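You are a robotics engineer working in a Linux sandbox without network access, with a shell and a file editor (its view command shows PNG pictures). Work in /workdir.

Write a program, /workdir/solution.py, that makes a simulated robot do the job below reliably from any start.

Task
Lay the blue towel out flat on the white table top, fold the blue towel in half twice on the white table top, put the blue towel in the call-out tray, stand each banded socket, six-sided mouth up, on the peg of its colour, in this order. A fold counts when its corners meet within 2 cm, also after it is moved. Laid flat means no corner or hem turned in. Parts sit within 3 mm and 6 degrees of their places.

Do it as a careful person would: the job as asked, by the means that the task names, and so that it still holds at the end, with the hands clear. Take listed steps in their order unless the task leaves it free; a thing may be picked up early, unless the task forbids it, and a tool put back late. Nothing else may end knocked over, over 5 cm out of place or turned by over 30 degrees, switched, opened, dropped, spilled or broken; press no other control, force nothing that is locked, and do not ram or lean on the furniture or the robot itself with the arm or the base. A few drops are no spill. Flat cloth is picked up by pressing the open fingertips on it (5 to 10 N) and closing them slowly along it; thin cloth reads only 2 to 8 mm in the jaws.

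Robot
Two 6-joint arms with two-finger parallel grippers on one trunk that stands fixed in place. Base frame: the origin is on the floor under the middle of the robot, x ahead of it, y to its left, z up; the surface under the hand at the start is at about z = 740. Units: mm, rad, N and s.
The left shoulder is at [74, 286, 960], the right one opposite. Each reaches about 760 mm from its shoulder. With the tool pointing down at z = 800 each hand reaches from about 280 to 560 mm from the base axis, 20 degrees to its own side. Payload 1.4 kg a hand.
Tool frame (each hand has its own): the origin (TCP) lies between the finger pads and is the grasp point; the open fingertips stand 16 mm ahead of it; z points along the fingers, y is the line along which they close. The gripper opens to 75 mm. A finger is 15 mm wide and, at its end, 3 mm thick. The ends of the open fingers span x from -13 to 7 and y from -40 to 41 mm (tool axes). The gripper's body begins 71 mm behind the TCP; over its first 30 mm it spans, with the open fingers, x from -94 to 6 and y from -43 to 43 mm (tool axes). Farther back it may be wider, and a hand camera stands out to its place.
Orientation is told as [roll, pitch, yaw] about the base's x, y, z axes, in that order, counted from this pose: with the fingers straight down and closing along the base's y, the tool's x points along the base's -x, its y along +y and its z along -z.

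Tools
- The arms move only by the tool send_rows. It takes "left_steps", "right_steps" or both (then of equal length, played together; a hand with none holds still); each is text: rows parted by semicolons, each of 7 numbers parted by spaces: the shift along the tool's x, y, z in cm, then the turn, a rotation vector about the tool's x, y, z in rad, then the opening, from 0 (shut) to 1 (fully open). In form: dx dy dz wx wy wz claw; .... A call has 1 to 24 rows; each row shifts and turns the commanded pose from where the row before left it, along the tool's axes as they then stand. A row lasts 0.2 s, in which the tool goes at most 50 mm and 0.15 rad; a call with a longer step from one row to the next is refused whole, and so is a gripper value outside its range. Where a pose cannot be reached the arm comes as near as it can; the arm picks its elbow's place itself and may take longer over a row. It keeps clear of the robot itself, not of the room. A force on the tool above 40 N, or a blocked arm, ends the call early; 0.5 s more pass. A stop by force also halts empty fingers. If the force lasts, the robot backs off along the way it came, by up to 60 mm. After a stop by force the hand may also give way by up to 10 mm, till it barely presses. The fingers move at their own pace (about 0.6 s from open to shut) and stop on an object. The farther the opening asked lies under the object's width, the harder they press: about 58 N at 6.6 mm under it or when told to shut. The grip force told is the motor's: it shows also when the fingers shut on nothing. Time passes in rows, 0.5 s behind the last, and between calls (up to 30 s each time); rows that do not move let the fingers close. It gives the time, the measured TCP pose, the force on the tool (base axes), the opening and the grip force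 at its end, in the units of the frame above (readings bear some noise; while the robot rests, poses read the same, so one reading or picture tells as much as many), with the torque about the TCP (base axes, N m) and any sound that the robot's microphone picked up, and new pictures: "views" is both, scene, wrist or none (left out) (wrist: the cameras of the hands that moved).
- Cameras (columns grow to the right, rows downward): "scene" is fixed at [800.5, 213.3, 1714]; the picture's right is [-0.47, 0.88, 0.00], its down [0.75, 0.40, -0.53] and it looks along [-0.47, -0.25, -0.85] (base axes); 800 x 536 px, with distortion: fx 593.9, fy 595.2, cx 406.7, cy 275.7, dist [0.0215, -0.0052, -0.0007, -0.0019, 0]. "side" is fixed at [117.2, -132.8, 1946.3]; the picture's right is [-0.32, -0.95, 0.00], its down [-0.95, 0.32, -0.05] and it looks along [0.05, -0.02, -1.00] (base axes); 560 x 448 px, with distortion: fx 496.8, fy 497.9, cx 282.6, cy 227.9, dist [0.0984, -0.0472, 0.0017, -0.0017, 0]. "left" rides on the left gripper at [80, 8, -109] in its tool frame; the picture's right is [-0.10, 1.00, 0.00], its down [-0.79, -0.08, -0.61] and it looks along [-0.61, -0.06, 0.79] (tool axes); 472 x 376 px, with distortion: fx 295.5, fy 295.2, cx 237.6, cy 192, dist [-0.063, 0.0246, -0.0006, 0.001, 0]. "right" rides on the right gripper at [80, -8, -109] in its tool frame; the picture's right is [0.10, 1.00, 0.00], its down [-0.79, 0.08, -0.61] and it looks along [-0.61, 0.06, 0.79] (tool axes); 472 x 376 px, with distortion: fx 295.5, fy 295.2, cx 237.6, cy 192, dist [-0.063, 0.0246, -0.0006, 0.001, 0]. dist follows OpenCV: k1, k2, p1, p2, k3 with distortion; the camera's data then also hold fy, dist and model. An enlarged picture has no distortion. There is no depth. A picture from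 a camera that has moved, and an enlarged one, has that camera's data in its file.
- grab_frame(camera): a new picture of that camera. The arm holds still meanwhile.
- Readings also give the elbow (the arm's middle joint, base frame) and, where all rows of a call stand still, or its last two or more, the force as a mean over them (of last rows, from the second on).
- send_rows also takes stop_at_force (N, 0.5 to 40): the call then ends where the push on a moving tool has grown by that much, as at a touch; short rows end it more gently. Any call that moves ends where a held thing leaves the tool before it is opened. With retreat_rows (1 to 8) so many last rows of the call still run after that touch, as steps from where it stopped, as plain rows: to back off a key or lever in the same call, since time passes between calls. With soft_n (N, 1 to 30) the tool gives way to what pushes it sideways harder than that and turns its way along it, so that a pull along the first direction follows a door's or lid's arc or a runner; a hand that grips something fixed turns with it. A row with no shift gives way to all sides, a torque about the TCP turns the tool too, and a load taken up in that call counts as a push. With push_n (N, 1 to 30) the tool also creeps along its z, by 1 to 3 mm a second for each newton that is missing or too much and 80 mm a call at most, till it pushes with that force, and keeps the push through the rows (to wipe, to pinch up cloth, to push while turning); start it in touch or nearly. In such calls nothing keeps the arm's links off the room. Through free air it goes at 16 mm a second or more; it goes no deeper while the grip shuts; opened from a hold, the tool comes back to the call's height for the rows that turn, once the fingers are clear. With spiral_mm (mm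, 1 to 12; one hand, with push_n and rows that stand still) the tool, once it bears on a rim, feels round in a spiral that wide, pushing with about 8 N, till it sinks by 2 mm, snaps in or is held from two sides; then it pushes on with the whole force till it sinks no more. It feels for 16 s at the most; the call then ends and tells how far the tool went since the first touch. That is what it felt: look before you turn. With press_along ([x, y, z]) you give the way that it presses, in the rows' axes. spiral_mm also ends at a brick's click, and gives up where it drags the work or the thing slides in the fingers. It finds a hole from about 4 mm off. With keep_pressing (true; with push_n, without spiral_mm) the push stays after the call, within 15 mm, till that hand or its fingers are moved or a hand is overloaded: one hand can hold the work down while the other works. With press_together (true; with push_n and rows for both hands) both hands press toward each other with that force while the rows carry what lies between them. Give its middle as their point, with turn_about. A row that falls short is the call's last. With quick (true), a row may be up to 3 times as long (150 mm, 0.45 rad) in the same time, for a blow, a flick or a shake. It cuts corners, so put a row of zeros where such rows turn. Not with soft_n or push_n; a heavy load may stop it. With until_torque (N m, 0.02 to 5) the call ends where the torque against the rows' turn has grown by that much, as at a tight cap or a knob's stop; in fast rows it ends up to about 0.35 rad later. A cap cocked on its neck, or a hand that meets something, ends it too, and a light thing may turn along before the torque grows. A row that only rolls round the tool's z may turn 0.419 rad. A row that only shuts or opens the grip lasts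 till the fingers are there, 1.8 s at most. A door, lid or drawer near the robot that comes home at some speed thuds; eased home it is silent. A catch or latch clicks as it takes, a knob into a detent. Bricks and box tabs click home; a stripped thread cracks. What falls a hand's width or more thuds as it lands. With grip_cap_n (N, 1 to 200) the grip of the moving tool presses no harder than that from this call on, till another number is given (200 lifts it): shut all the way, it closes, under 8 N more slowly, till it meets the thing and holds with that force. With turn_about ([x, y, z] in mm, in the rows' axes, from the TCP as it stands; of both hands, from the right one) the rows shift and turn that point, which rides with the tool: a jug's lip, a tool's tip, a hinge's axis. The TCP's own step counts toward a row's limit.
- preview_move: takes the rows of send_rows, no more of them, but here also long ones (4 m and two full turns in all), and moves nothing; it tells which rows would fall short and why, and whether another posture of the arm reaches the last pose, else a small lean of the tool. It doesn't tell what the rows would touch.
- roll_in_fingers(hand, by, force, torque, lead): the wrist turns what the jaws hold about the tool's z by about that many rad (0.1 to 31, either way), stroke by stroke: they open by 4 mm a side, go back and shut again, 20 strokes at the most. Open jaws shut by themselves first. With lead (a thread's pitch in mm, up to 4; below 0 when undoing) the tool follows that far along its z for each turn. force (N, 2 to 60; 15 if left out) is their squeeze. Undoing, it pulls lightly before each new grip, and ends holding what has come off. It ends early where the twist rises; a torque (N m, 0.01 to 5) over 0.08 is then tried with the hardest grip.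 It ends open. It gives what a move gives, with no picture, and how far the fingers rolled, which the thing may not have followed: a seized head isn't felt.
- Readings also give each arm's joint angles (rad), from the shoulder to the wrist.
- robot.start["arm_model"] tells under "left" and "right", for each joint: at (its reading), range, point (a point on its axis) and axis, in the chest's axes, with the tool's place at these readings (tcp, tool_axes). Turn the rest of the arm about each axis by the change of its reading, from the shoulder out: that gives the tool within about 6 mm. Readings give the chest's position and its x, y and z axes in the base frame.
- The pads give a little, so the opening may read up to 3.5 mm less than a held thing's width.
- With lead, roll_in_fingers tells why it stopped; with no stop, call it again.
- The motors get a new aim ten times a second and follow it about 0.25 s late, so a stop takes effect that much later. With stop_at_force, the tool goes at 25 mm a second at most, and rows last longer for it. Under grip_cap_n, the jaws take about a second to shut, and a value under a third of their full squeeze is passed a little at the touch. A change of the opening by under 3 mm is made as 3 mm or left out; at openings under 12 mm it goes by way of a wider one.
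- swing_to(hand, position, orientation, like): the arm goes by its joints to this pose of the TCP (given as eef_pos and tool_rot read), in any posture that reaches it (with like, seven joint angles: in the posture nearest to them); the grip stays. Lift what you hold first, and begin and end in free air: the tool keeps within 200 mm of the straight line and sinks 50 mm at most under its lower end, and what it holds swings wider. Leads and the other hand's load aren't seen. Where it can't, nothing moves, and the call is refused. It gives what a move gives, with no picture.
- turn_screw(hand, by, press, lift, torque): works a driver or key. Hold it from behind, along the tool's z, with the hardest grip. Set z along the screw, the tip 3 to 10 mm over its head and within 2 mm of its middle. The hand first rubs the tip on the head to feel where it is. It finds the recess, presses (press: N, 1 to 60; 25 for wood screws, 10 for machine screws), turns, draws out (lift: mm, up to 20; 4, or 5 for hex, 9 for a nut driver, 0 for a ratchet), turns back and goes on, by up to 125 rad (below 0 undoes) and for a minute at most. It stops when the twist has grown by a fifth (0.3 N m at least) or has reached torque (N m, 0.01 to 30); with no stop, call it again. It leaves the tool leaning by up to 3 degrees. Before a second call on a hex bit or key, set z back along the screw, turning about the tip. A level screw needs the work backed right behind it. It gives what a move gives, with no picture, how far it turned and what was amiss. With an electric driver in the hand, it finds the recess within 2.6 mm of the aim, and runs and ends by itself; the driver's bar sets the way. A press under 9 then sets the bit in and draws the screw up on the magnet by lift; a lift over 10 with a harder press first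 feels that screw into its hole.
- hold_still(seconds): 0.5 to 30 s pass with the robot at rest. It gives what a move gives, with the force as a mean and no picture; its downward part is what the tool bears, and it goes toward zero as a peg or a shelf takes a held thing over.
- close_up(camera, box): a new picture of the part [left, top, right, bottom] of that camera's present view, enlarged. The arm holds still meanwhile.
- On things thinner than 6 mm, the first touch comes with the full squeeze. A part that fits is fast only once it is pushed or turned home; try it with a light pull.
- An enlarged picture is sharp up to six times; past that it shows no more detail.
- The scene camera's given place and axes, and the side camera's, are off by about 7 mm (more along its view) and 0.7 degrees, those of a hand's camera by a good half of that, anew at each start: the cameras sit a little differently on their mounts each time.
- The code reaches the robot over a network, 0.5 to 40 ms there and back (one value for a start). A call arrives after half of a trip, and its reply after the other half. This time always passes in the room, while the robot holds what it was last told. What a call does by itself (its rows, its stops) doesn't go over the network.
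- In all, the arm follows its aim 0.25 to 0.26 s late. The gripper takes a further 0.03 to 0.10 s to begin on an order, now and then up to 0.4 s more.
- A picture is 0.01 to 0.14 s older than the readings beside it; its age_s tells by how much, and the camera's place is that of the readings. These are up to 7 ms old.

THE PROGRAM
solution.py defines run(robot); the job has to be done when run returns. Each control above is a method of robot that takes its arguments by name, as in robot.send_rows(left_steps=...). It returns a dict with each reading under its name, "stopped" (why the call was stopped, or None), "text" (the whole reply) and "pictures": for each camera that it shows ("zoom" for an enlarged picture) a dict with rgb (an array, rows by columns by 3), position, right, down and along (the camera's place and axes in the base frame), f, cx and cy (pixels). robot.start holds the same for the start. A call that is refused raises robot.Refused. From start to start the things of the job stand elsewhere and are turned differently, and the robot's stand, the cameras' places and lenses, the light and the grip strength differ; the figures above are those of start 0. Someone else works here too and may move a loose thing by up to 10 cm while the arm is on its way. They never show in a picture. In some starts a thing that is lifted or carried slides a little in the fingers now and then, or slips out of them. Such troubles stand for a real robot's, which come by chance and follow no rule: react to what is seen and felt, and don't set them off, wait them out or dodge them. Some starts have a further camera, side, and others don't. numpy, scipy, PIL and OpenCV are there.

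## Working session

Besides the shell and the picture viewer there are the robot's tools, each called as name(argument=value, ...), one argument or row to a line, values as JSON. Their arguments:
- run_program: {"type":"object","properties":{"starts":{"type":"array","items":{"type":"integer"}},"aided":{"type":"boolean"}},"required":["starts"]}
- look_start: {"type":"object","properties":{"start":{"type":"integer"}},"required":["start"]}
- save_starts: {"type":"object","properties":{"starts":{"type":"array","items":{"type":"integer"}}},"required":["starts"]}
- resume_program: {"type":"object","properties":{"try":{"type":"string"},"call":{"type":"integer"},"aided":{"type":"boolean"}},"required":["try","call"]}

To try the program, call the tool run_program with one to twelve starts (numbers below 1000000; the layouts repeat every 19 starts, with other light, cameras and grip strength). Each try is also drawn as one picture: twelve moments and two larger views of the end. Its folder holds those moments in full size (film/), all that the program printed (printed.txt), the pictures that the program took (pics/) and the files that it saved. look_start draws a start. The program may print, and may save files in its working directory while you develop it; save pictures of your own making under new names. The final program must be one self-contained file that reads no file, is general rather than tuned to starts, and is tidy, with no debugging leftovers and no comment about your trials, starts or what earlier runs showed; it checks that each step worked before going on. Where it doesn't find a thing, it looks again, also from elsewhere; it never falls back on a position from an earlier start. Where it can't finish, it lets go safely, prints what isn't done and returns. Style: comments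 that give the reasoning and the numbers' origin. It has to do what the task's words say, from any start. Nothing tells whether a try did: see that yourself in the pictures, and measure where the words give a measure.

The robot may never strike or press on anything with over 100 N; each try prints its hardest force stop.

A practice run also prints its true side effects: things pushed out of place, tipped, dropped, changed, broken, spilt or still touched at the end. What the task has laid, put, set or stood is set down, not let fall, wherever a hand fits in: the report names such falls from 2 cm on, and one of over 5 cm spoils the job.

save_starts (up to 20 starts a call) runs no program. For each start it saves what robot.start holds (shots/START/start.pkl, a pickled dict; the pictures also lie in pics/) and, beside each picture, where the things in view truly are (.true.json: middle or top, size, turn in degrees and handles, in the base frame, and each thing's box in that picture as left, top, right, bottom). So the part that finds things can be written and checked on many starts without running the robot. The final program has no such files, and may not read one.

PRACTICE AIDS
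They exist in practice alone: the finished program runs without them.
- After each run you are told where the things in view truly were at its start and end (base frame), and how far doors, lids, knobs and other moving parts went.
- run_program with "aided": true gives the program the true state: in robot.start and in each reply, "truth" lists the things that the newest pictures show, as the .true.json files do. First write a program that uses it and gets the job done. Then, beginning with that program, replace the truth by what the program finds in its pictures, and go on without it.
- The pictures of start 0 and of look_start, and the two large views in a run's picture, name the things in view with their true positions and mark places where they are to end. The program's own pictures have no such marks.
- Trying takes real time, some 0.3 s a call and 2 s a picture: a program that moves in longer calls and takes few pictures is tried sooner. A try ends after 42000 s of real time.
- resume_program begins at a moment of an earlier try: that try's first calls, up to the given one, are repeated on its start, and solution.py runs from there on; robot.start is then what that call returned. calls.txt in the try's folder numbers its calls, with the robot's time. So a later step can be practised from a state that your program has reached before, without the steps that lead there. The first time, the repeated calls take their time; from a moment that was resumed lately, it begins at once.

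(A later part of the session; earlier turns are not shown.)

```bash
cd /workdir; cat src/64_fold.py
```

```text
# ----------------------------------------------------------------------------------------------
# Folding the towel and putting it in the tray
# ----------------------------------------------------------------------------------------------

PACKET_LONG, PACKET_WIDE = TOWEL_LONG / 2, TOWEL_SHORT / 2
HEM_GRIP = 24.0   # from the long hems to the middle of the pinch for the second fold
SPINE_OPENING = 70.0  # two layers buckle together only over this length
CLAMP_DEEP = 42.0  # how far the left fingers reach over the hanging hems
CLAMP_LOW = 166.0  # and how far under the right ones they shut: the corners hang 180 to 197 mm deep
HEM_SWING = 0.19  # the hems' slope as they hang
DRAW_OUT = CLAMP_DEEP + 28  # which frees the left fingers again
SCOOP_OPENING, SCOOP_DEEP = 55.0, 35.0
SCOOP_ASIDE = 35.0  # from the spine's middle toward the open side, so that the pull runs to the corners


def scoop_tilt(opening):
    """Keeps the outer fingertip on the table while the inner one bears on four layers."""
    return 4 / max(opening, 11.5)


def packet_at(corner, facing):
    """The twice folded towel's corners. `corner` is that of the open layers, and the spine lies toward `facing`."""
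    right = np.cross(facing, UP)
    return np.array([corner + PACKET_LONG * a * facing + PACKET_WIDE * b * right for a, b in ((0, 1), (1, 1), (1, 0), (0, 0))])


class Towel(Laying):
    """A fold is made by pinching the towel along its middle and lifting it: the ridge becomes the crease,
    and the halves hang corner to corner. Then it is laid on the table again."""

    def __init__(self, shop):
        super().__init__(shop)
        self.facing = None  # where the packet's spine points

    def fold_into_tray(self):
        """Takes the towel from state to state. A step that has left it as it lay is tried again;
        if that does not help, or if a step has spoilt it, it is laid out anew."""
        steps = self.fold_lengthwise, self.fold_across, self.put_in_tray
        states = (lambda outline: all(self.good_hems(outline)),
                  lambda outline: self.is_folded(outline, TOWEL_LONG, self.lane.side),
                  lambda outline: self.is_folded(outline, PACKET_LONG, self.facing),
                  self.is_in_tray)
        outline, done, tries = self.lay_out(False), 0, 0
        while done < len(steps):
            made = steps[done](outline)
            self.put_down()
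            outline = self.survey()[0]
            print('STEP', done, made); fold_data(self, done + made)
            if made and states[done + 1](outline):
                done, tries = done + 1, 0
            elif tries < 2 and states[done](outline):
                tries += 1
            else:
                outline, done, tries = self.lay_out(True), 0, 0

    def fold_lengthwise(self, outline):
        rig, lane = self.rig, self.lane
        box = outline.rectangle(lane.side)
        ends = np.array([box[0] + box[3], box[1] + box[2]]) / 2
        along, inset = unit(ends[1] - ends[0]), 22.0
        spots = ends + np.outer([inset, -inset], along)
        span, drop = dist(*spots), (TOWEL_SHORT - PINCH_OPENING) / 2
        way = [(200, drop + 35, 0), (200, drop + 16, 0), (120, drop - 18, 0), (20, 22, 0), (0, SET_DOWN, 0)]
        grips, paths = {}, {}
        for hand, spot, side in zip(HANDS, spots, (inset, inset + span)):
            for askew in (0, 0.15, -0.15, 0.3, -0.3):
                # A hand keeps one lean all the way, so as not to wring the crease.
                yaw = heading(along) + askew
                leans = [lean for lean in np.arange(-0.3, 0.81, 0.05) if all(rig.room(hand, spot + up * UP, aim(yaw, lean)) > 0.06 for up in (0, 90))]
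                found = self.way_down(hand, lane.place(52, side), -lane.out, np.pi / 2 + askew, way, leans, 0.9)
                if found:
                    grips[hand], paths[hand] = (spot, aim(yaw, found[2])), found[1]
                    print('fold1', hand, askew, '%.2f %.2f' % (found[2], found[0] - 3 * abs(found[2])))
                    break
            else:
                return False
        grips = self.aim_at(outline, grips, 100)
        if not (grips and self.close_on(grips)):
            return False
        snap(self, 'pinched')
        if not self.carry({hand: [(at_height(rig.tip(hand), CLOTH_Z + drop + 40), rig.axes(hand))] for hand in HANDS}, speed=100):
            return False
        snap(self, 'lifted')
        if not self.carry(paths, speed=100):
            return False
        snap(self, 'laid')
        self.let_go(HANDS, -lane.out)
        self.middle = lane.place(100, TOWEL_LONG / 2)
        return True

    def way_down(self, hand, end, forward, turn, way, leans, most):
        """Strain, poses and lean of a hand that draws the packet forward onto its bed, or None.

        `way` lists the distance before the end, the height and how far the fingers should trail;
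        they trail more, up to `most`, where the arm needs that for its reach.
        """
        choices = []
        for lean in leans:
            R, poses, strain = aim(heading(forward) + turn, lean), [], 3 * abs(lean)
            for back, up, least in way[::-1]:
                tip = end - back * forward + up * UP
                trail = next((t for t in np.arange(least, most, 0.1) if self.rig.room(hand, tip, trailing(R, forward, t)) > 0.05), None)
                if trail is None:
                    break
                poses.insert(0, (tip, trailing(R, forward, trail)))
                strain += trail - least
            else:
                choices.append((strain, poses, lean))
        return min(choices, key=lambda choice: choice[0], default=None)

    def fold_across(self, outline):
        """The right hand lifts the strip by the middle of its long hems. Left to hang free, the four corners
        would fan out, so the left hand strokes them together and holds them till the packet lies on the table."""
        rig = self.rig
        box = outline.rectangle(self.lane.side)
        out = np.cross(UP, unit(box[1] + box[2] - box[0] - box[3]))
        spot = (box[2] + box[3]) / 2 - HEM_GRIP * out
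        corner, self.facing = self.packet_place()
        held, inward = self.hanging_pose(corner)
        lean = rig.least_lean('right', [spot, spot + 180 * UP], heading(out))
        grip = lean is not None and self.aim_at(outline, {'right': (spot, aim(heading(out), lean))}, 180)
        if not (grip and self.pinch_both_layers(grip)):
            return False
        snap(self, 'pinched')
        lifted = rig.within_reach('right', at_height(rig.tip('right'), TABLE_Z + 260), rig.axes('right'))
        if not (self.carry({'right': [lifted]}, speed=100) and self.carry({'right': [held]}, speed=120, rest=4)):
            return False
        snap(self, 'hung')
        if not self.clamp_corners(inward):
            return False
        snap(self, 'clamped')
        offset = rig.tip('left') - rig.tip('right')
        _, paths, free = self.bridge_poses(corner, self.facing, -offset[2], offset @ inward)
        if not (self.carry({hand: path[:3] for hand, path in paths.items()}, speed=100)
                and self.carry({hand: path[3:] for hand, path in paths.items()}, speed=SLOW)):
            return False
        snap(self, 'laid')
        rig.jaws['right'] = 30.0
        rig.shift('right', 13 * self.facing, speed=SLOW, rest=2)
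        rig.shift('right', 60 * UP)
        rig.park(['right'])
        rig.jaws['left'] = 14.0  # the lower finger stays where it is, and is then drawn out from under the packet
        rig.shift('left', 5 * rig.axes('left')[:, 1] * np.sign(rig.axes('left')[2, 1]), rest=2)
        rig.go('left', *free, speed=SLOW)
        self.middle = packet_at(corner, self.facing).mean(0)
        return True

    def pinch_both_layers(self, grip):
        """Where only the top layer has buckled, the fingers spread it out again and press harder."""
        rig = self.rig
        if self.touch_down(grip, SPINE_OPENING, 10.0):
            for force in Q.get('f2', (16.0, 23.0, 30.0)):
                self.slide_jaws(['right'], 0, force)
                if rig.opening('right') > 3.4:  # a ridge of one layer reads about 2 mm, of two about 4
                    return self.carry({'right': [(rig.tip('right') + 30 * UP, grip['right'][1])]}, speed=100)
                self.slide_jaws(['right'], SPINE_OPENING, 7.0)
        return False

    @staticmethod
    def clamp_poses(held, inward):
        """The left hand's way to the hanging hems, and down along them."""
        top, low = (held + (CLAMP_DEEP - HEM_GRIP - HEM_SWING * down) * inward - down * UP for down in (80, CLAMP_LOW))  # under 80, the layers have parted
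        return [(tip, aim(heading(inward), np.pi / 2)) for tip in (top - 110 * inward, top, low)]

    def hanging_pose(self, near):
        """The right hand's pose that leaves both arms most room, and the way that the left fingers then point."""
        rig, best = self.rig, (-np.inf, None, None)
        spots = [self.lane.place(out, side) for out in range(110, 240, 40) for side in range(20, 420, 50)]
        for spot, yaw in product(sorted(spots, key=lambda spot: dist(spot, near))[:12], (-1.6, -1.45)):
            held = rig.within_reach('right', at_height(spot, 1060), aim(yaw + np.pi))
            poses = self.clamp_poses(held[0], toward(yaw))
            room = min(rig.room('left', *pose) for pose in poses)
            worth = min(200 * room, rig.arm_gap({'left': poses[1], 'right': held})) - dist(held[0], near) / 30
            best = max(best, (worth, held, toward(yaw)), key=lambda choice: choice[0])
        print('hanging', '%.0f' % best[0], fmt(best[1][0]), '%.2f' % heading(best[2]))
        return best[1:]

    def clamp_corners(self, inward):
        rig = self.rig
        before, top, low = self.clamp_poses(rig.tip('right'), inward)
        rig.jaws['left'] = FULL_OPENING
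        rig.move({'left': rig.way_to('left', *before)}, speed=240)
        rig.go('left', *top, speed=100, rest=1)
        if self.holds('right') and rig.reached('left', top[0]):
            rig.set_jaws('left', [50, 30, 12, 12, 12])  # four layers are 8 mm thick, and slide through this slot
            rig.go('left', *low, speed=SLOW, rest=1)
            rig.set_jaws('left', [0, 0, 0])
        if not self.holds('left'):
            self.back_off('left')
        return all(map(self.holds, HANDS))

    def bridge_poses(self, corner, facing, length=CLAMP_LOW, aside=CLAMP_DEEP - HEM_GRIP - HEM_SWING * CLAMP_LOW, most=np.inf):
        """Strain and poses with which the hands lower the packet like a drawbridge, hinged at the clamped corners,
        and the pose that frees the left fingers. The poses are left unfinished if the strain passes `most`.

        The left fingers end up over and under the layers, slanting just enough for the gripper to clear the table.
        """
        rig, right = self.rig, np.cross(facing, UP)
        hinge = at_height(corner + 25 * facing + 0.85 * CLAMP_DEEP * right, TABLE_Z + 6)

        def clamp_axes(angle, slant):
            return rot(facing * slant) @ rot(-right * min(1.5 * angle, np.pi / 2)) @ aim(heading(right), np.pi / 2)

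        for slant in (0.55, 0.75, 0.95, 1.15):  # a steeper hand stays further from the chest
            free = hinge - DRAW_OUT * right + 7 * UP, clamp_axes(1.5, slant)
            if rig.room('left', *free) > 0.05:
                break
        paths, strain = {hand: [] for hand in HANDS}, slant - 0.55 + 10 * (rig.room('left', *free) <= 0.05)
        for angle, up, slant in ((1.5, 2, 0.55), (1.3, 4, 0.55), (1.0, 22, 0.5), (0.7, 60, 0.35), (0.35, 110, 0.1)):
            clamp = hinge + up * UP, clamp_axes(angle, slant)
            strain += 10 * (rig.room('left', *clamp) <= 0.05)
            if strain > most:
                break
            tip = clamp[0] + length * rot(-right * angle) @ UP - aside * right
            # The right fingers should trail; they do so less where the arm needs that for its reach.
            spines = ((less, (tip, trailing(aim(heading(-right) - 0.15 * (angle < 1)), facing, min(angle, 0.4) - less))) for less in np.arange(0, 1.0, 0.15))
            less, spine = next((choice for choice in spines if rig.room('right', *choice[1]) > 0.05), (20, (tip, aim(heading(-right)))))
            strain += less / 2 + max(65 - rig.arm_gap({'left': clamp, 'right': spine}), 0) / 15
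            paths['left'].insert(0, clamp)
            paths['right'].insert(0, spine)
        return strain, paths, free

    def packet_place(self):
        """Corner and facing of the packet's place, from which it is easiest to draw into the tray."""
        shop, choices = self.shop, []
        for out, side, yaw in product(range(40, 240, 30), range(-150, 240, 30), np.arange(0.1, 1.4, 0.2)):
            corner, facing = self.lane.place(out, side), toward(yaw)
            box = packet_at(corner, facing)
            rim = np.vstack([np.linspace(a, b, 6) for a, b in zip(box, np.roll(box, -1, 0))] + [box[1:3] + 30 * facing])
            if shop.gap(rim).min() > 25 and shop.is_open_table(rim).all():
                choices.append((self.drag_way(box)[0], corner, facing))
        best = (np.inf, None, None)
        for strain, corner, facing in sorted(choices, key=lambda choice: choice[0]):
            if strain < best[0]:
                strain += self.bridge_poses(corner, facing, most=min(best[0], 10) - strain)[0]
            if strain + 0.3 < min(best[0], 10):  # the way into the tray adds that much at least
                best = min(best, (strain + self.drag_plan(packet_at(corner, facing))[0], corner, facing), key=lambda choice: choice[0])
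        if best[0] > 10:
            raise GiveUp('there is no place on the table from which the folded towel can be taken to the tray')
        print('packet', '%.2f' % best[0], fmt(best[1]), '%.2f' % heading(best[2]))
        return best[1:]

    def drag_way(self, box):
        """Strain and points of the fingers' way from the packet's spine over the tray's near rim into the bay.

        The packet follows like a trailer; it should have come into line when it passes the rim.
        """
        rail = self.shop.rail
        facing, forward = unit(box[1] + box[2] - box[0] - box[3]), self.shop.into_bay()
        grip = (box[1] + box[2]) / 2 + SCOOP_ASIDE * np.cross(UP, facing) - (SCOOP_DEEP + 15) * facing
        wall = at_height(rail.place(BAY_CENTRE) - BAY_HALF[1] * forward + 20 * np.cross(UP, forward), TABLE_Z)
        first = np.clip((grip - wall) @ forward / 2, -150, -45)
        last = PACKET_LONG - SCOOP_DEEP + 22
        # The rim is 28 mm high, and the spine droops beside the fingers.
        points = [wall + run * forward + up * UP for run, up in ((first, 45), (-20, 52), (20, 56), (90, 52), (last - 20, 42), (last, 22))]
        tail, strain = grip - 110 * facing, abs(wrap(heading(points[0] - grip) - heading(facing))) + dist(grip, wall) / 500
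        for tip in np.vstack([np.linspace(a, b, 8) for a, b in zip([grip] + points, points[:4])]):
            tail = tip - 110 * unit(at_height(tip - tail, 0))
            strain += min([dist(tail, place) for place in self.shop.sockets.values()] + [np.inf]) < 115
        return strain + 6 * abs(wrap(heading(tip - tail) - heading(forward))), points

    def drag_plan(self, box):
        """Strain, hand, pose for the scoop, and poses into the bay."""
        rig, forward, best = self.rig, self.shop.into_bay(), (np.inf, None, None, None)
        facing, points = unit(box[1] + box[2] - box[0] - box[3]), self.drag_way(box)[1]
        spot = (box[1] + box[2]) / 2 + SCOOP_ASIDE * np.cross(UP, facing) - (SCOOP_DEEP - SCOOP_OPENING / 2) * facing
        for hand, turn in product(HANDS, (-np.pi / 2, np.pi / 2)):
            for lean in (0, 0.1, -0.1, 0.2, -0.2, 0.3, -0.3, 0.4, -0.4, 0.5, 0.6):
                first, last = (trailing(aim(heading(facing) + turn, lean), facing, scoop_tilt(opening)) for opening in (SCOOP_OPENING, 0))
                if min(rig.room(hand, spot, first), rig.room(hand, spot + 120 * UP, first), rig.room(hand, spot - 45 * facing, last)) > 0.06:
                    # Turned a little further, the hand offsets the pull's being off centre.
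                    poses = [rig.within_reach(hand, point, trailing(aim(heading(forward) + turn + 0.1), forward, 0.3), 0.05) for point in points]
                    miss = max(np.linalg.norm(pose[0] - point) + 100 * (rig.room(hand, *pose) < 0.05) for pose, point in zip(poses, points))
                    strain = 4 * abs(lean) + miss / 10 + max(np.arccos(-pose[1][2, 2]) for pose in poses)
                    best = min(best, (strain, hand, (spot, first), poses), key=lambda choice: choice[0])
                    break
        return best

    def put_in_tray(self, outline):
        """Scoops up the packet's spine and draws it over the rim. The rest stays flat, so the layers keep their places.

        The inner finger pins the layers while the outer one runs under them from the bare table.
        The hand follows by more than half of the jaws' stroke, as a taut top layer would be drawn off the others.
        """
        rig = self.rig
        self.shop.follow_tray()
        box = outline.rectangle(self.facing)
        facing, forward = unit(box[1] + box[2] - box[0] - box[3]), self.shop.into_bay()
        strain, hand, grip, poses = self.drag_plan(box)
        grip = strain < 10 and self.aim_at(outline, {hand: grip}, 120)
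        print('into tray', hand, '%.2f %.2f' % (strain, self.drag_way(box)[0]), poses and fmt([np.arccos(-p[1][2, 2]) for p in poses], 2))
        if not (grip and self.close_on(grip, SCOOP_OPENING, 8.0, 8.0, motion=lambda a, b: np.r_[
                0.7 * (b - a) * facing, (scoop_tilt(b) - scoop_tilt(a)) * np.cross(UP, facing)])):
            return False
        snap(self, 'scooped')
        if not self.carry({hand: poses}, speed=80):
            return False
        snap(self, 'dragged')
        R = rig.axes(hand)
        ahead = 25 * R[:, 1] * np.sign(R[:, 1] @ forward)
        rig.jaws[hand] = 50.0  # the outer finger makes way for the spine to unroll, and must not sink in doing so
        rig.shift(hand, at_height(ahead, abs(ahead[2])), speed=SLOW, rest=2)
        rig.shift(hand, 20 * UP - 50 * R[:, 2], speed=SLOW)
        self.middle, self.facing = poses[-1][0] - 70 * forward, forward
        return True

    def is_folded(self, outline, length, along):
        """Layers that do not meet make the outline larger than the packet should be, or leave its corners blunt."""
        box = outline.rectangle(along)
        over = dist(box, np.roll(box, -1, 0)) - np.tile([length, TOWEL_SHORT / 2], 2)
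        blunt = dist(box[:, None], outline.rim).min(1)
        print('folded? over', fmt(over), 'blunt', fmt(blunt), 'area %.3f' % (outline.area / length / TOWEL_SHORT * 2))
        return np.abs(over).max() < 17 and blunt.max() < 18 and outline.area < 1.12 * length * TOWEL_SHORT / 2

    def is_in_tray(self, outline):
        self.shop.follow_tray()
        rail = self.shop.rail
        beyond = (np.abs(rail.local(outline.rim) - BAY_CENTRE)[:, :2] - BAY_HALF).max()
        print('beyond the bay %.0f' % beyond)
        return self.is_folded(outline, PACKET_LONG, rail.R[:, 1]) and beyond < 8
```

```bash
cd /workdir; cat src/60_towel.py
```

```text
# ----------------------------------------------------------------------------------------------
# Taking hold of the towel and letting it go
# ----------------------------------------------------------------------------------------------

PINCH_OPENING = 48.0  # the towel is stiff: between fingers much closer than 40 mm it does not buckle up
PINCH_FORCE = 7.0     # the task asks for 5 to 10 N
WIPE_FORCE = 2.5      # enough to draw the whole towel along
INSET = 9.0           # of the fingertips from the outline
HELD = INSET + 1.5 + PINCH_OPENING  # from the hem to where the cloth leaves the inner finger
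SET_DOWN = 8.0        # height of the fingers' ends over the cloth's bed when they let go
SLOW = 60.0           # mm/s near things: the arm stops 0.25 s late, and at this pace stays well under 100 N
ARM_GAP = 60.0
LONGEST_HANG = 500.0  # held this high near a corner, the towel clears the tray and the sockets


class Cloth:
    def __init__(self, shop):
        self.shop, self.rig, self.lane = shop, shop.rig, shop.lane
        self.middle = shop.lane.place(TOWEL_SHORT / 2, 100)

    def survey(self, park=True):
        """The towel's outlines in the fixed cameras, the one seen most from above first."""
        rig, shop = self.rig, self.shop
        if park:
            rig.park()
        for half in (340, 520):
            square = [self.middle + (x, y, 0) for x in (-half, half) for y in (-half, half)]
            views = [rig.look_at(name, square) for name in rig.fixed]
            outlines = [o for o in (Outline(view, self.middle, half + 100, shop.rail.covers) for view in views) if o.found]
            whole = [o for o in outlines if self.in_full_view(o)]
            if whole or not park:
                break
        outlines = sorted(whole or outlines, key=lambda o: -unit(o.view.p - o.middle)[2])
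        if not outlines:
            raise GiveUp('the towel was not found')
        self.middle = outlines[0].middle
        return outlines

    def in_full_view(self, outline):
        arms = np.vstack([self.rig.body(hand, *self.rig.pose(hand)) for hand in HANDS])
        view, rim = outline.view, outline.rim[::10]
        sights = (rim - view.p) / np.linalg.norm(rim - view.p, axis=1, keepdims=True)
        return view.shows(rim, 3).all() and np.linalg.norm(np.cross(sights[:, None], arms - view.p), axis=-1).min() > 40

    def holds(self, hand):
        return self.rig.jaws[hand] == 0 and self.rig.opening(hand) > 0.7  # empty jaws read 0, cloth 1.3 mm or more

    def plan_pinch(self, outline, hand, corner, yaw):
        """Cost, spot and tool axes of the best pinch at a corner, or None if it is out of reach.

        The ridge should run along `yaw`, where the cloth will be pulled taut; it then leaves no pleat.
        """
        rig, best = self.rig, None
        for turn in (0, 0.25, -0.25, 0.5, -0.5, 0.8, -0.8, 1.2, -1.2, 1.57):
            for flip in (0, np.pi):
                cost = 40 * abs(turn) + 8 * flip
                spot = outline.pinch_spot(corner, aim(yaw + turn), PINCH_OPENING, INSET, self.shop.free_for_fingers)
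                if spot is None or (best and cost + dist(spot, corner) >= best[0]):
                    continue
                lean = rig.least_lean(hand, [spot, spot + 40 * UP], yaw + turn + flip)
                if lean is None:
                    continue
                R = aim(yaw + turn + flip, lean)
                cost += dist(spot, corner) + 25 * abs(lean)
                if (best is None or cost < best[0]) and min(rig.arm_gap({hand: (spot + up * UP, R)}) for up in (0, 65, 130)) > ARM_GAP:
                    best = cost, spot, R
        return best

    def hover(self, hand, spot, R, height):
        """Brings the open hand over a spot. Returns its camera's view, or None if it did not get there."""
        rig = self.rig
        rig.jaws[hand] = FULL_OPENING
        over = rig.within_reach(hand, at_height(spot, TABLE_Z) + height * R[:, 2] / R[2, 2], R)
        rig.move({hand: rig.way_to(hand, *over)}, speed=240, rest=1)
        return rig.look(hand) if rig.reached(hand, over[0]) else None

    def aim_at_corner(self, hand, corner, spot, R, opening, inset):
        """The hand's own camera settles the last millimetres. None if the towel no longer lies as it was seen."""
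        view = self.hover(hand, spot, R, 65)
        near = view and Outline(view, spot, 130, self.shop.rail.covers, least_area=1200)
        exact = near.pinch_spot(corner, R, opening, inset, self.shop.free_for_fingers) if near and near.found else None
        if exact is None or dist(exact, spot) > max(30, 0.65 * opening):
            return None
        return self.rig.within_reach(hand, at_height(exact, self.shop.bed(exact)), R, margin=0.02)

    def pinch_corners(self, grips):
        """Takes the cloth at corners: {hand: (corner, spot, axes)}. Where layers lie on each other, it takes a wider and firmer pinch."""
        for opening, inset, force in ((PINCH_OPENING, INSET, PINCH_FORCE), (56.0, 14.0, 10.0), (72.0, 12.0, 15.0)):
            poses = {}
            for hand in [hand for hand in grips if not self.holds(hand)]:
                poses[hand] = self.aim_at_corner(hand, *grips[hand], opening, inset)
                if poses[hand] is None:
                    return False
            if not poses or self.close_on(poses, opening, force):
                return True
        return False

    def aim_at(self, outline, poses, height):
        """Corrects poses on the flat or folded towel by the hands' cameras, which see its hems from `height`.
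        None if the towel no longer lies as it was seen."""
        exact = {}
        for hand, (spot, R) in poses.items():
            view = self.hover(hand, spot, R, height / R[2, 2] ** 2)  # a leaning camera sees the table only far ahead
            spot = view and outline.as_seen(spot, view, lambda points: self.rig.clear_of_fingers(hand, view, points))
            if spot is None:
                return None
            exact[hand] = at_height(spot, TABLE_Z), R
        return exact

    def pressing(self, hands, force):
        down = unit(sum(self.rig.axes(hand).T @ -UP for hand in hands))
        return dict(push_n=force, press_along=down.tolist())

    def slide_jaws(self, hands, opening, force, motion=lambda a, b: np.zeros(6)):
        """Opens or shuts fingertips that press on the cloth, 6 mm a row. `motion` gives the hand's shift
        and turn in the base's axes while the opening goes from a to b."""
        rig = self.rig
        rig.jaws.update({hand: opening for hand in hands})
        for _ in range(5):  # a ridge that buckles between the fingers can pass for a loss and end the call
            now = max(rig.opening(hand) for hand in hands)
            openings = np.r_[np.linspace(now, opening, int(abs(opening - now) / 6) + 2), opening, opening]
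            rows = {hand: [] for hand in hands}
            for hand in hands:
                R = rig.axes(hand)
                for a, b in zip(openings, openings[1:]):
                    shift, turn = np.split(motion(a, b), 2)
                    rows[hand].append(np.r_[R.T @ shift / 10, R.T @ turn, b / FULL_OPENING])
                    R = rot(turn) @ R
            if 'left the tool' not in (rig.send(rows, **self.pressing(hands, force))['stopped'] or ''):
                break

    def touch_down(self, poses, opening, force, thick=2.0):
        rig, hands = self.rig, list(poses)
        rig.jaws.update({hand: opening for hand in hands})
        for height, speed in ((45, 150), (thick + 12, SLOW), (thick + 5, SLOW)):  # each step makes good what the last one fell short of
            goals = {hand: [(spot + height * UP, R)] for hand, (spot, R) in poses.items()}
            if rig.move(goals, speed=speed)['stopped'] or not all(rig.reached(hand, goals[hand][0][0]) for hand in hands):
                return False
        for hand in hands:
            rig.set_jaws(hand, [opening] * 8, **self.pressing([hand], force))
        return True

    def close_on(self, poses, opening=PINCH_OPENING, force=PINCH_FORCE, thick=2.0, **motion):
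        if not self.touch_down(poses, opening, force, thick):
            return False
        rig = self.rig
        self.slide_jaws(list(poses), 0, force, **motion)
        return self.carry({hand: [(at_height(rig.tip(hand), spot[2] + 25 + thick), rig.axes(hand) if motion else R)]
                           for hand, (spot, R) in poses.items()}, speed=100)

    def carry(self, paths, **options):
        """Moves hands that hold cloth. Tells whether they got there and all still hold it."""
        for _ in range(6):
            stopped = self.rig.move(paths, **options)['stopped']
            if not (stopped and 'left the tool' in stopped and all(map(self.holds, paths))):
                break
            # A ridge that settles in the jaws can pass for a loss and end the call; go on from there.
            passed = min(np.linalg.norm([pose[0] - self.rig.tip(hand) for pose in path], axis=1).argmin() for hand, path in paths.items())
            paths = {hand: path[passed:] for hand, path in paths.items()}
        return not stopped and all(map(self.holds, paths))

    def let_go(self, hands, along=np.zeros(3)):
        """Opens the fingers. Moving by half the opening meanwhile keeps the trailing finger at rest."""
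        rig = self.rig
        rig.jaws.update({hand: PINCH_OPENING for hand in hands})
        rig.shift(hands, along * PINCH_OPENING / 2, speed=SLOW, rest=2)
        rig.shift(hands, UP * 50, speed=120)

    def back_off(self, hand):
        """Opens the fingers and draws them out of the cloth the way they point."""
        self.rig.set_jaws(hand, [30] * 2)
        self.rig.shift(hand, -90 * self.rig.axes(hand)[:, 2], speed=120)

    def wipe(self, steps):
        """Both hands press lightly on the near corners and draw them toward the robot and apart.

        A step is (toward, apart, opening). Pressing harder, the fingertips would stick to the table.
        """
        rig, lane = self.rig, self.lane
        rig.jaws.update({hand: steps[-1][2] for hand in HANDS})
        rig.send({hand: [np.r_[rig.axes(hand).T @ (way * apart * lane.side - near * lane.out) / 10, 0, 0, 0, gap / FULL_OPENING]
                         for near, apart, gap in steps] for hand, way in zip(HANDS, (-1, 1))}, **self.pressing(HANDS, WIPE_FORCE))
        rig.move({hand: [(rig.tip(hand) + by, rig.axes(hand)) for by in (20 * UP, 60 * UP + 20 * lane.out)] for hand in HANDS}, speed=120)

    def put_down(self):
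        """Draws whatever is still held onto the lane in a line, so that nothing falls and no heap forms."""
        rig, lane = self.rig, self.lane
        if all(map(self.holds, HANDS)) and np.linalg.norm(rig.tip('left') - rig.tip('right')) < 220:  # too close to move side by side
            self.back_off('left')
        hands = [hand for hand in HANDS if self.holds(hand)]
        rig.park([hand for hand in HANDS if hand not in hands])
        paths = {}
        for hand in hands:
            tip, way = rig.tip(hand), []
            if tip[2] > TABLE_Z + 60 or lane.gap(tip) > 30:
                side = np.clip((tip - lane.origin) @ lane.side, 15, TOWEL_LONG)
                first, last = (side, side) if len(hands) == 2 else (60, 400) if hand == 'right' else (120, 15)
                high = max(tip[2] - TABLE_Z, 220) if lane.gap(tip) < 30 else max(tip[2] - TABLE_Z, LONGEST_HANG)
                way = [at_height(tip, TABLE_Z + high), lane.place(240, first, high), lane.place(240, first, min(high, 380))]
                tip = lane.place(60, last)
            paths[hand] = rig.carry_poses(hand, way + [at_height(tip, CLOTH_Z + 2 * SET_DOWN)], yaw_of(rig.axes(hand)))
        if hands:
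            self.carry(paths, speed=150)
            self.let_go(hands)
            self.middle = lane.place(TOWEL_SHORT / 2, TOWEL_LONG / 2)

    def hem_poses(self, span, way, left_way=None):
        """Poses that lead the hem between the hands along (out, up) over the lane; the left end may lag."""
        rig, lane, inset = self.rig, self.lane, 15.0
        line = rig.tip('right') - rig.tip('left')
        turn = wrap(heading(lane.side) - heading(line)) if dist(line, [0, 0]) > 150 else 0.0
        left_way = left_way or way
        sides = np.sqrt(span ** 2 - (np.subtract(way, left_way) ** 2).sum(1))
        return {'left': rig.carry_poses('left', [lane.place(out, inset, up) for out, up in left_way], heading(lane.side)),
                'right': rig.carry_poses('right', [lane.place(out, inset + side, up) for (out, up), side in zip(way, sides)],
                                         yaw_of(rig.axes('right')) + turn)}
```

```bash
cd /workdir; cat src/30_rig.py
```

```text
# ----------------------------------------------------------------------------------------------
# Moving and looking, in the true frame
# ----------------------------------------------------------------------------------------------

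class GiveUp(Exception):
    """The job cannot be carried on; the text says why."""


FULL_OPENING = 75.0
FINGER_END = np.array([-3.0, 0.0, 16.0])  # middle of the fingers' ends in the tool frame (task)
FINGER_APEX = np.array([[6.0, -39.3, 16.0], [6.0, 39.3, 16.0]])  # the open fingers' corners nearest the camera
ROWS_PER_CALL = 24
ROW_TURN = 0.12  # rad a row, under the 0.15 allowed
CHEST = np.array([[-130.0, -430.0, 800.0], [165.0, 430.0, 860.0]])  # the plate that bears the arms, from pictures
# Points on the gripper's body (task), on the wrist behind it and on the camera's case, in the tool frame.
HAND_HULL = np.array([(x, y, z) for xs, ys, zs in (((-94, -44, 6), (-43, 0, 43), (-71, -101)), ((-85, 0), (-40, 40), (-140, -200)),
                                                   ((66, 97), (-24, 24), (-97, -125))) for x in xs for y in ys for z in zs], float)
OPEN_FINGERS = np.array([(-3, way * y, z) for way in (-1, 1) for y, z in ((41, 16), (46, -10), (50, -35))], float)
JAW_SLIDES = np.array([(x, y, z) for x in (-60, 0) for y in (-70, 70) for z in (-60, -100)], float)  # with the jaws open


def chest_gap(points):
    return np.linalg.norm(np.maximum(np.maximum(CHEST[0] - points, points - CHEST[1]), 0), axis=-1)


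def yaw_of(R):
    return heading(np.cross(R[:, 1], UP))


def hull(tip, R, points=HAND_HULL):
    return tip + (points - FINGER_END) @ R.T


def pose_between(a, b, share):
    return a[0] + share * (b[0] - a[0]), a[1] @ rot(share * rotvec(a[1].T @ b[1]))


def row_share(a, b):
    """How much of a row's 50 mm and 0.15 rad a step takes."""
    return max(np.linalg.norm(b[0] - a[0]) / 49, np.linalg.norm(rotvec(a[1].T @ b[1])) / 0.147)


class Rig:
    """The robot with calibrated poses. A hand's pose is (place of the fingers' end, tool axes)."""

    def __init__(self, robot):
        self.robot = robot
        self.reply = robot.start
        self.arms = {hand: Arm(hand, robot.start) for hand in HANDS}
        self.fixed = {name: View(picture) for name, picture in robot.start['pictures'].items() if name not in HANDS}
        self.lenses = {name: View(picture) for name, picture in robot.start['pictures'].items()}
        self.jaws = {hand: FULL_OPENING for hand in HANDS}
        self.ground = lambda points: TABLE_Z  # height of what stands under the points, once that is known
        self.at_rest = True

    def call(self, control, **arguments):
        reply = getattr(self.robot, control)(**arguments)
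        if 'left_eef_pos' in reply:
            self.reply = reply
        return reply

    def joints(self, hand):
        return joints_for(hand, *self.arms[hand].read(self.reply))

    def pose(self, hand):
        p, R = self.arms[hand].true_pose(self.joints(hand))
        return p + R @ FINGER_END, R

    def tip(self, hand):
        return self.pose(hand)[0]

    def axes(self, hand):
        return self.pose(hand)[1]

    def opening(self, hand):
        return self.reply[hand + '_opening']

    def joints_at(self, hand, tip, R):
        return self.arms[hand].motor_joints(tip - R @ FINGER_END, R)

    def room(self, hand, tip, R):
        """How freely the hand takes the pose: rad to a joint's stop, with 100 mm to chest or table counted as 1."""
        points = hull(tip, R)
        mast = dist(tip - 257 * R[:, 2], [0, 0]) - 130  # the wrist must stay off the post between the shoulders
        shoulder = min(dist(part[part[:, 2] < 1050], SHOULDER[hand]).min(initial=200) - least  # and the hand off its arm's foot
                       for part, least in ((points, 70), (hull(tip, R, JAW_SLIDES), 97)))
        gap = min(chest_gap(np.vstack([points, hull(tip, R, OPEN_FINGERS)])).min(), (points[:, 2] - self.ground(points)).min(), mast, shoulder)
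        return min(self.arms[hand].room(tip - R @ FINGER_END, R), gap / 100)

    def body(self, hand, tip, R):
        """Points all along the arm and round the hand."""
        points, _ = chain(hand, self.joints_at(hand, tip, R))
        return np.vstack([np.linspace(a, b, 5) for a, b in zip(points, points[1:])] + [hull(tip, R)])

    def arm_gap(self, poses):
        """Between the two arms. Under some 45 mm the robot holds them back, and does not tell."""
        left, right = (self.body(hand, *(poses.get(hand) or self.pose(hand))) for hand in HANDS)
        return np.linalg.norm(left[:, None] - right, axis=-1).min()

    def leg(self, hand, begin, end, count):
        """Motor joints along a straight line, or along an even joint move if the line leaves the reach."""
        parts = np.arange(1, count + 1) / count
        line = np.array([self.joints_at(hand, *pose_between(begin, end, share)) for share in parts])
        first = self.joints_at(hand, *begin)
        jumps = np.abs(np.diff(np.vstack([first, line]), axis=0)).max()
        if (line > JOINT_LOW).all() and (line < JOINT_HIGH).all() and jumps < 0.5:
            return line
        return first + parts[:, None] * (np.clip(line[-1], JOINT_LOW + 0.02, JOINT_HIGH - 0.02) - first)

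    def move(self, paths, speed=200.0, rest=0, **options):
        """Leads the hands through their poses together, at `speed` mm a second at most.

        Each move starts from the measured pose, so what the soft joints fell short of before is
        made good. Returns the last reply; its "stopped" tells if the move ended early.
        """
        paths = {hand: [self.pose(hand)] + [self.within_reach(hand, *pose, margin=0.0) for pose in path] for hand, path in paths.items()}
        poses = {hand: [self.arms[hand].read(self.reply)] for hand in paths}
        for k in range(1, max(map(len, paths.values()))):
            ends = {hand: (path[min(k - 1, len(path) - 1)], path[min(k, len(path) - 1)]) for hand, path in paths.items()}
            count, over = 1, max(max(np.linalg.norm(b[0] - a[0]) / (0.2 * speed),
                                     np.linalg.norm(rotvec(a[1].T @ b[1])) / ROW_TURN) for a, b in ends.values())
            for _ in range(4):  # where the joints lead, the hand goes farther than the straight line
                count = int(np.clip(np.ceil(count * over), 1, 100))
                legs = {hand: [(points[4], R) for points, R in (chain(hand, q) for q in self.leg(hand, *ends[hand], count))]
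                        for hand in paths}
                over = max(row_share(a, b) for hand in paths for a, b in zip(poses[hand][-1:] + legs[hand], legs[hand]))
                if over <= 1:
                    break
            for step in range(count):
                parts = int(np.ceil(max(row_share(poses[hand][-1], legs[hand][step]) for hand in paths) + 1e-6))
                for hand in paths:
                    poses[hand] += [pose_between(poses[hand][-1], legs[hand][step], (part + 1) / parts) for part in range(parts)]
        rows = {hand: [np.r_[a[1].T @ (b[0] - a[0]) / 10, rotvec(a[1].T @ b[1]), self.jaws[hand] / FULL_OPENING]
                       for a, b in zip(chain_, chain_[1:] + chain_[-1:] * rest)] for hand, chain_ in poses.items()}
        return self.send(rows, **options)

    def send(self, rows, **options):
        count, self.at_rest = len(next(iter(rows.values()))), False
        for first in range(0, count, ROWS_PER_CALL):
            steps = {hand + '_steps': ';'.join(' '.join('%.5f' % v for v in (*row[:6], np.clip(row[6], 0, 1)))
                                                for row in part[first:first + ROWS_PER_CALL])
                     for hand, part in rows.items()}
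            reply = self.call('send_rows', **steps, **options)
            if reply['stopped']:
                break
        return reply

    def go(self, hand, tip, R=None, **options):
        return self.move({hand: [(np.asarray(tip, float), self.axes(hand) if R is None else R)]}, **options)

    def shift(self, hands, by, **options):
        hands = [hands] if isinstance(hands, str) else hands
        return self.move({hand: [(self.tip(hand) + by, self.axes(hand))] for hand in hands}, **options)

    def set_jaws(self, hands, openings, **options):
        """One row for each opening (mm) while the hands stand still."""
        hands = [hands] if isinstance(hands, str) else hands
        self.jaws.update({hand: openings[-1] for hand in hands})
        return self.send({hand: [np.r_[np.zeros(6), o / FULL_OPENING] for o in openings] for hand in hands}, **options)

    def camera_pose(self, name):
        if name in HANDS:
            return self.arms[name].camera_pose(self.joints(name))
        return self.fixed[name].p, self.fixed[name].R

    def steady(self, name):
        """A picture is older than the readings, so a hand's camera must be at rest for its pose to be known."""
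        if name in HANDS and not self.at_rest:
            self.call('hold_still', seconds=0.5)
            self.at_rest = True

    def look(self, name):
        self.steady(name)
        picture = self.call('grab_frame', camera=name)['pictures'][name]
        return View(picture, *self.camera_pose(name))

    def outlook(self, name):
        """The camera's present pose and lens, without taking a picture."""
        return View(self.lenses[name].picture, *self.camera_pose(name))

    def look_at(self, name, points):
        """An enlarged picture that just holds the points, as far as the camera covers them."""
        self.steady(name)
        whole = self.outlook(name)
        uv = np.clip(whole.pixels(points).reshape(-1, 2), 0, whole.size)
        share = np.clip((np.ptp(uv, axis=0) / whole.size).max(), 1 / 6, 1)  # sharp up to six times (task)
        half = share * whole.size / 2
        middle = np.clip((uv.min(0) + uv.max(0)) / 2, half, whole.size - half)
        box = [int(v) for v in np.r_[middle - half, middle + half]]
        picture = self.call('close_up', camera=name, box=box)['pictures']['zoom']
        return View(picture, *self.camera_pose(name))

    def parked(self, hand):
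        """Swung out to its own side, a hand hides nothing of the table from the fixed cameras."""
        yaw = 1.6 if hand == 'left' else -1.6
        return at_height(SHOULDER[hand] + 260 * toward(yaw), 950), aim(yaw)

    def park(self, hands=HANDS):
        """Parks the hands together, and one by one if they stop each other."""
        for group in [hands] + [[hand] for hand in hands] * 2:
            away = [hand for hand in group if np.linalg.norm(self.tip(hand) - self.parked(hand)[0]) > 30]
            if away:
                self.jaws.update({hand: FULL_OPENING for hand in away})
                self.move({hand: self.way_to(hand, *self.parked(hand)) for hand in away}, speed=240)

    def way_to(self, hand, tip, R, over=TABLE_Z + 130):
        """Poses that rise, travel and sink. The default height clears even the crumpled towel.

        The travel keeps on an arc round the shoulder, as a straight line could cut the chest.
        """
        now, R0 = self.pose(hand)
        way = []
        if now[2] < over - 15:
            way.append(self.within_reach(hand, at_height(now, over), R0))
        a, b = now - SHOULDER[hand], tip - SHOULDER[hand]
        if abs(wrap(heading(b) - heading(a))) > 0.9:
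            q = (self.joints_at(hand, *(way[-1] if way else (now, R0)))
                 + self.joints_at(hand, *self.within_reach(hand, at_height(tip, max(over, tip[2])), R))) / 2
            p, middle = self.arms[hand].true_pose(q)
            p = p + middle @ FINGER_END
            way.append(self.within_reach(hand, at_height(p, max(p[2], over)), middle))
        if tip[2] < over - 15:
            way.append(self.within_reach(hand, at_height(tip, over), R))
        return way + [(tip, R)]

    def within_reach(self, hand, tip, R, margin=0.08):
        """The pose itself, or one with the fingers leaning outward, then raised, then drawn in, as little as needed."""
        outward = unit(at_height(tip - SHOULDER[hand], 0))
        for short in (0, 25, 50, 100):
            for rise in range(0, 100, 12):
                for lean in np.arange(0, 1.5, 0.05):
                    pose = tip + rise * UP - short * outward, rot(np.cross(outward, UP) * lean) @ R
                    if self.room(hand, *pose) > margin:
                        return pose
        return tip, R

    def reached(self, hand, tip):
        return np.linalg.norm(self.tip(hand) - tip) < 15  # the soft joints rest up to a centimetre off (task)

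    def clear_of_fingers(self, hand, view, points):
        """Which points the hand's camera sees past its open fingers."""
        place, axes = self.arms[hand].camera_in_tool()
        sight = (points - view.p) @ view.R @ axes.T
        # Where the sight lines pass the fingers' face that is turned to the camera.
        _, y, z = np.moveaxis(place + sight * ((FINGER_APEX[0, 0] - place[0]) / np.minimum(sight[..., :1], -1e-3)), -1, 0)
        return view.shows(points) & ((z > 24) | ((np.abs(y) < 32) & (z > -30)))

    def carry_poses(self, hand, points, yaw):
        """Poses through the points with one yaw, as near to the wanted one as the arm allows."""
        best = (np.inf, None)
        for turn in sorted(np.arange(-3.0, 3.1, 0.2), key=abs):
            poses = [self.within_reach(hand, point, aim(yaw + turn)) for point in points]
            miss = max(np.linalg.norm(pose[0] - point) + 1000 * (self.room(hand, *pose) < 0.05) for pose, point in zip(poses, points))
            best = min(best, (miss + 25 * abs(turn), poses), key=lambda choice: choice[0])
            if best[0] <= 25 * abs(turn) + 5:
                break
        return best[1]

    def least_lean(self, hand, points, yaw):
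        """The least lean with which level jaws reach all the points, or None."""
        for lean in list(np.arange(0, 0.85, 0.05)) + [-0.1, -0.2, -0.3]:
            if all(self.room(hand, point, aim(yaw, lean)) > 0.06 for point in points):
                return lean
        return None
```

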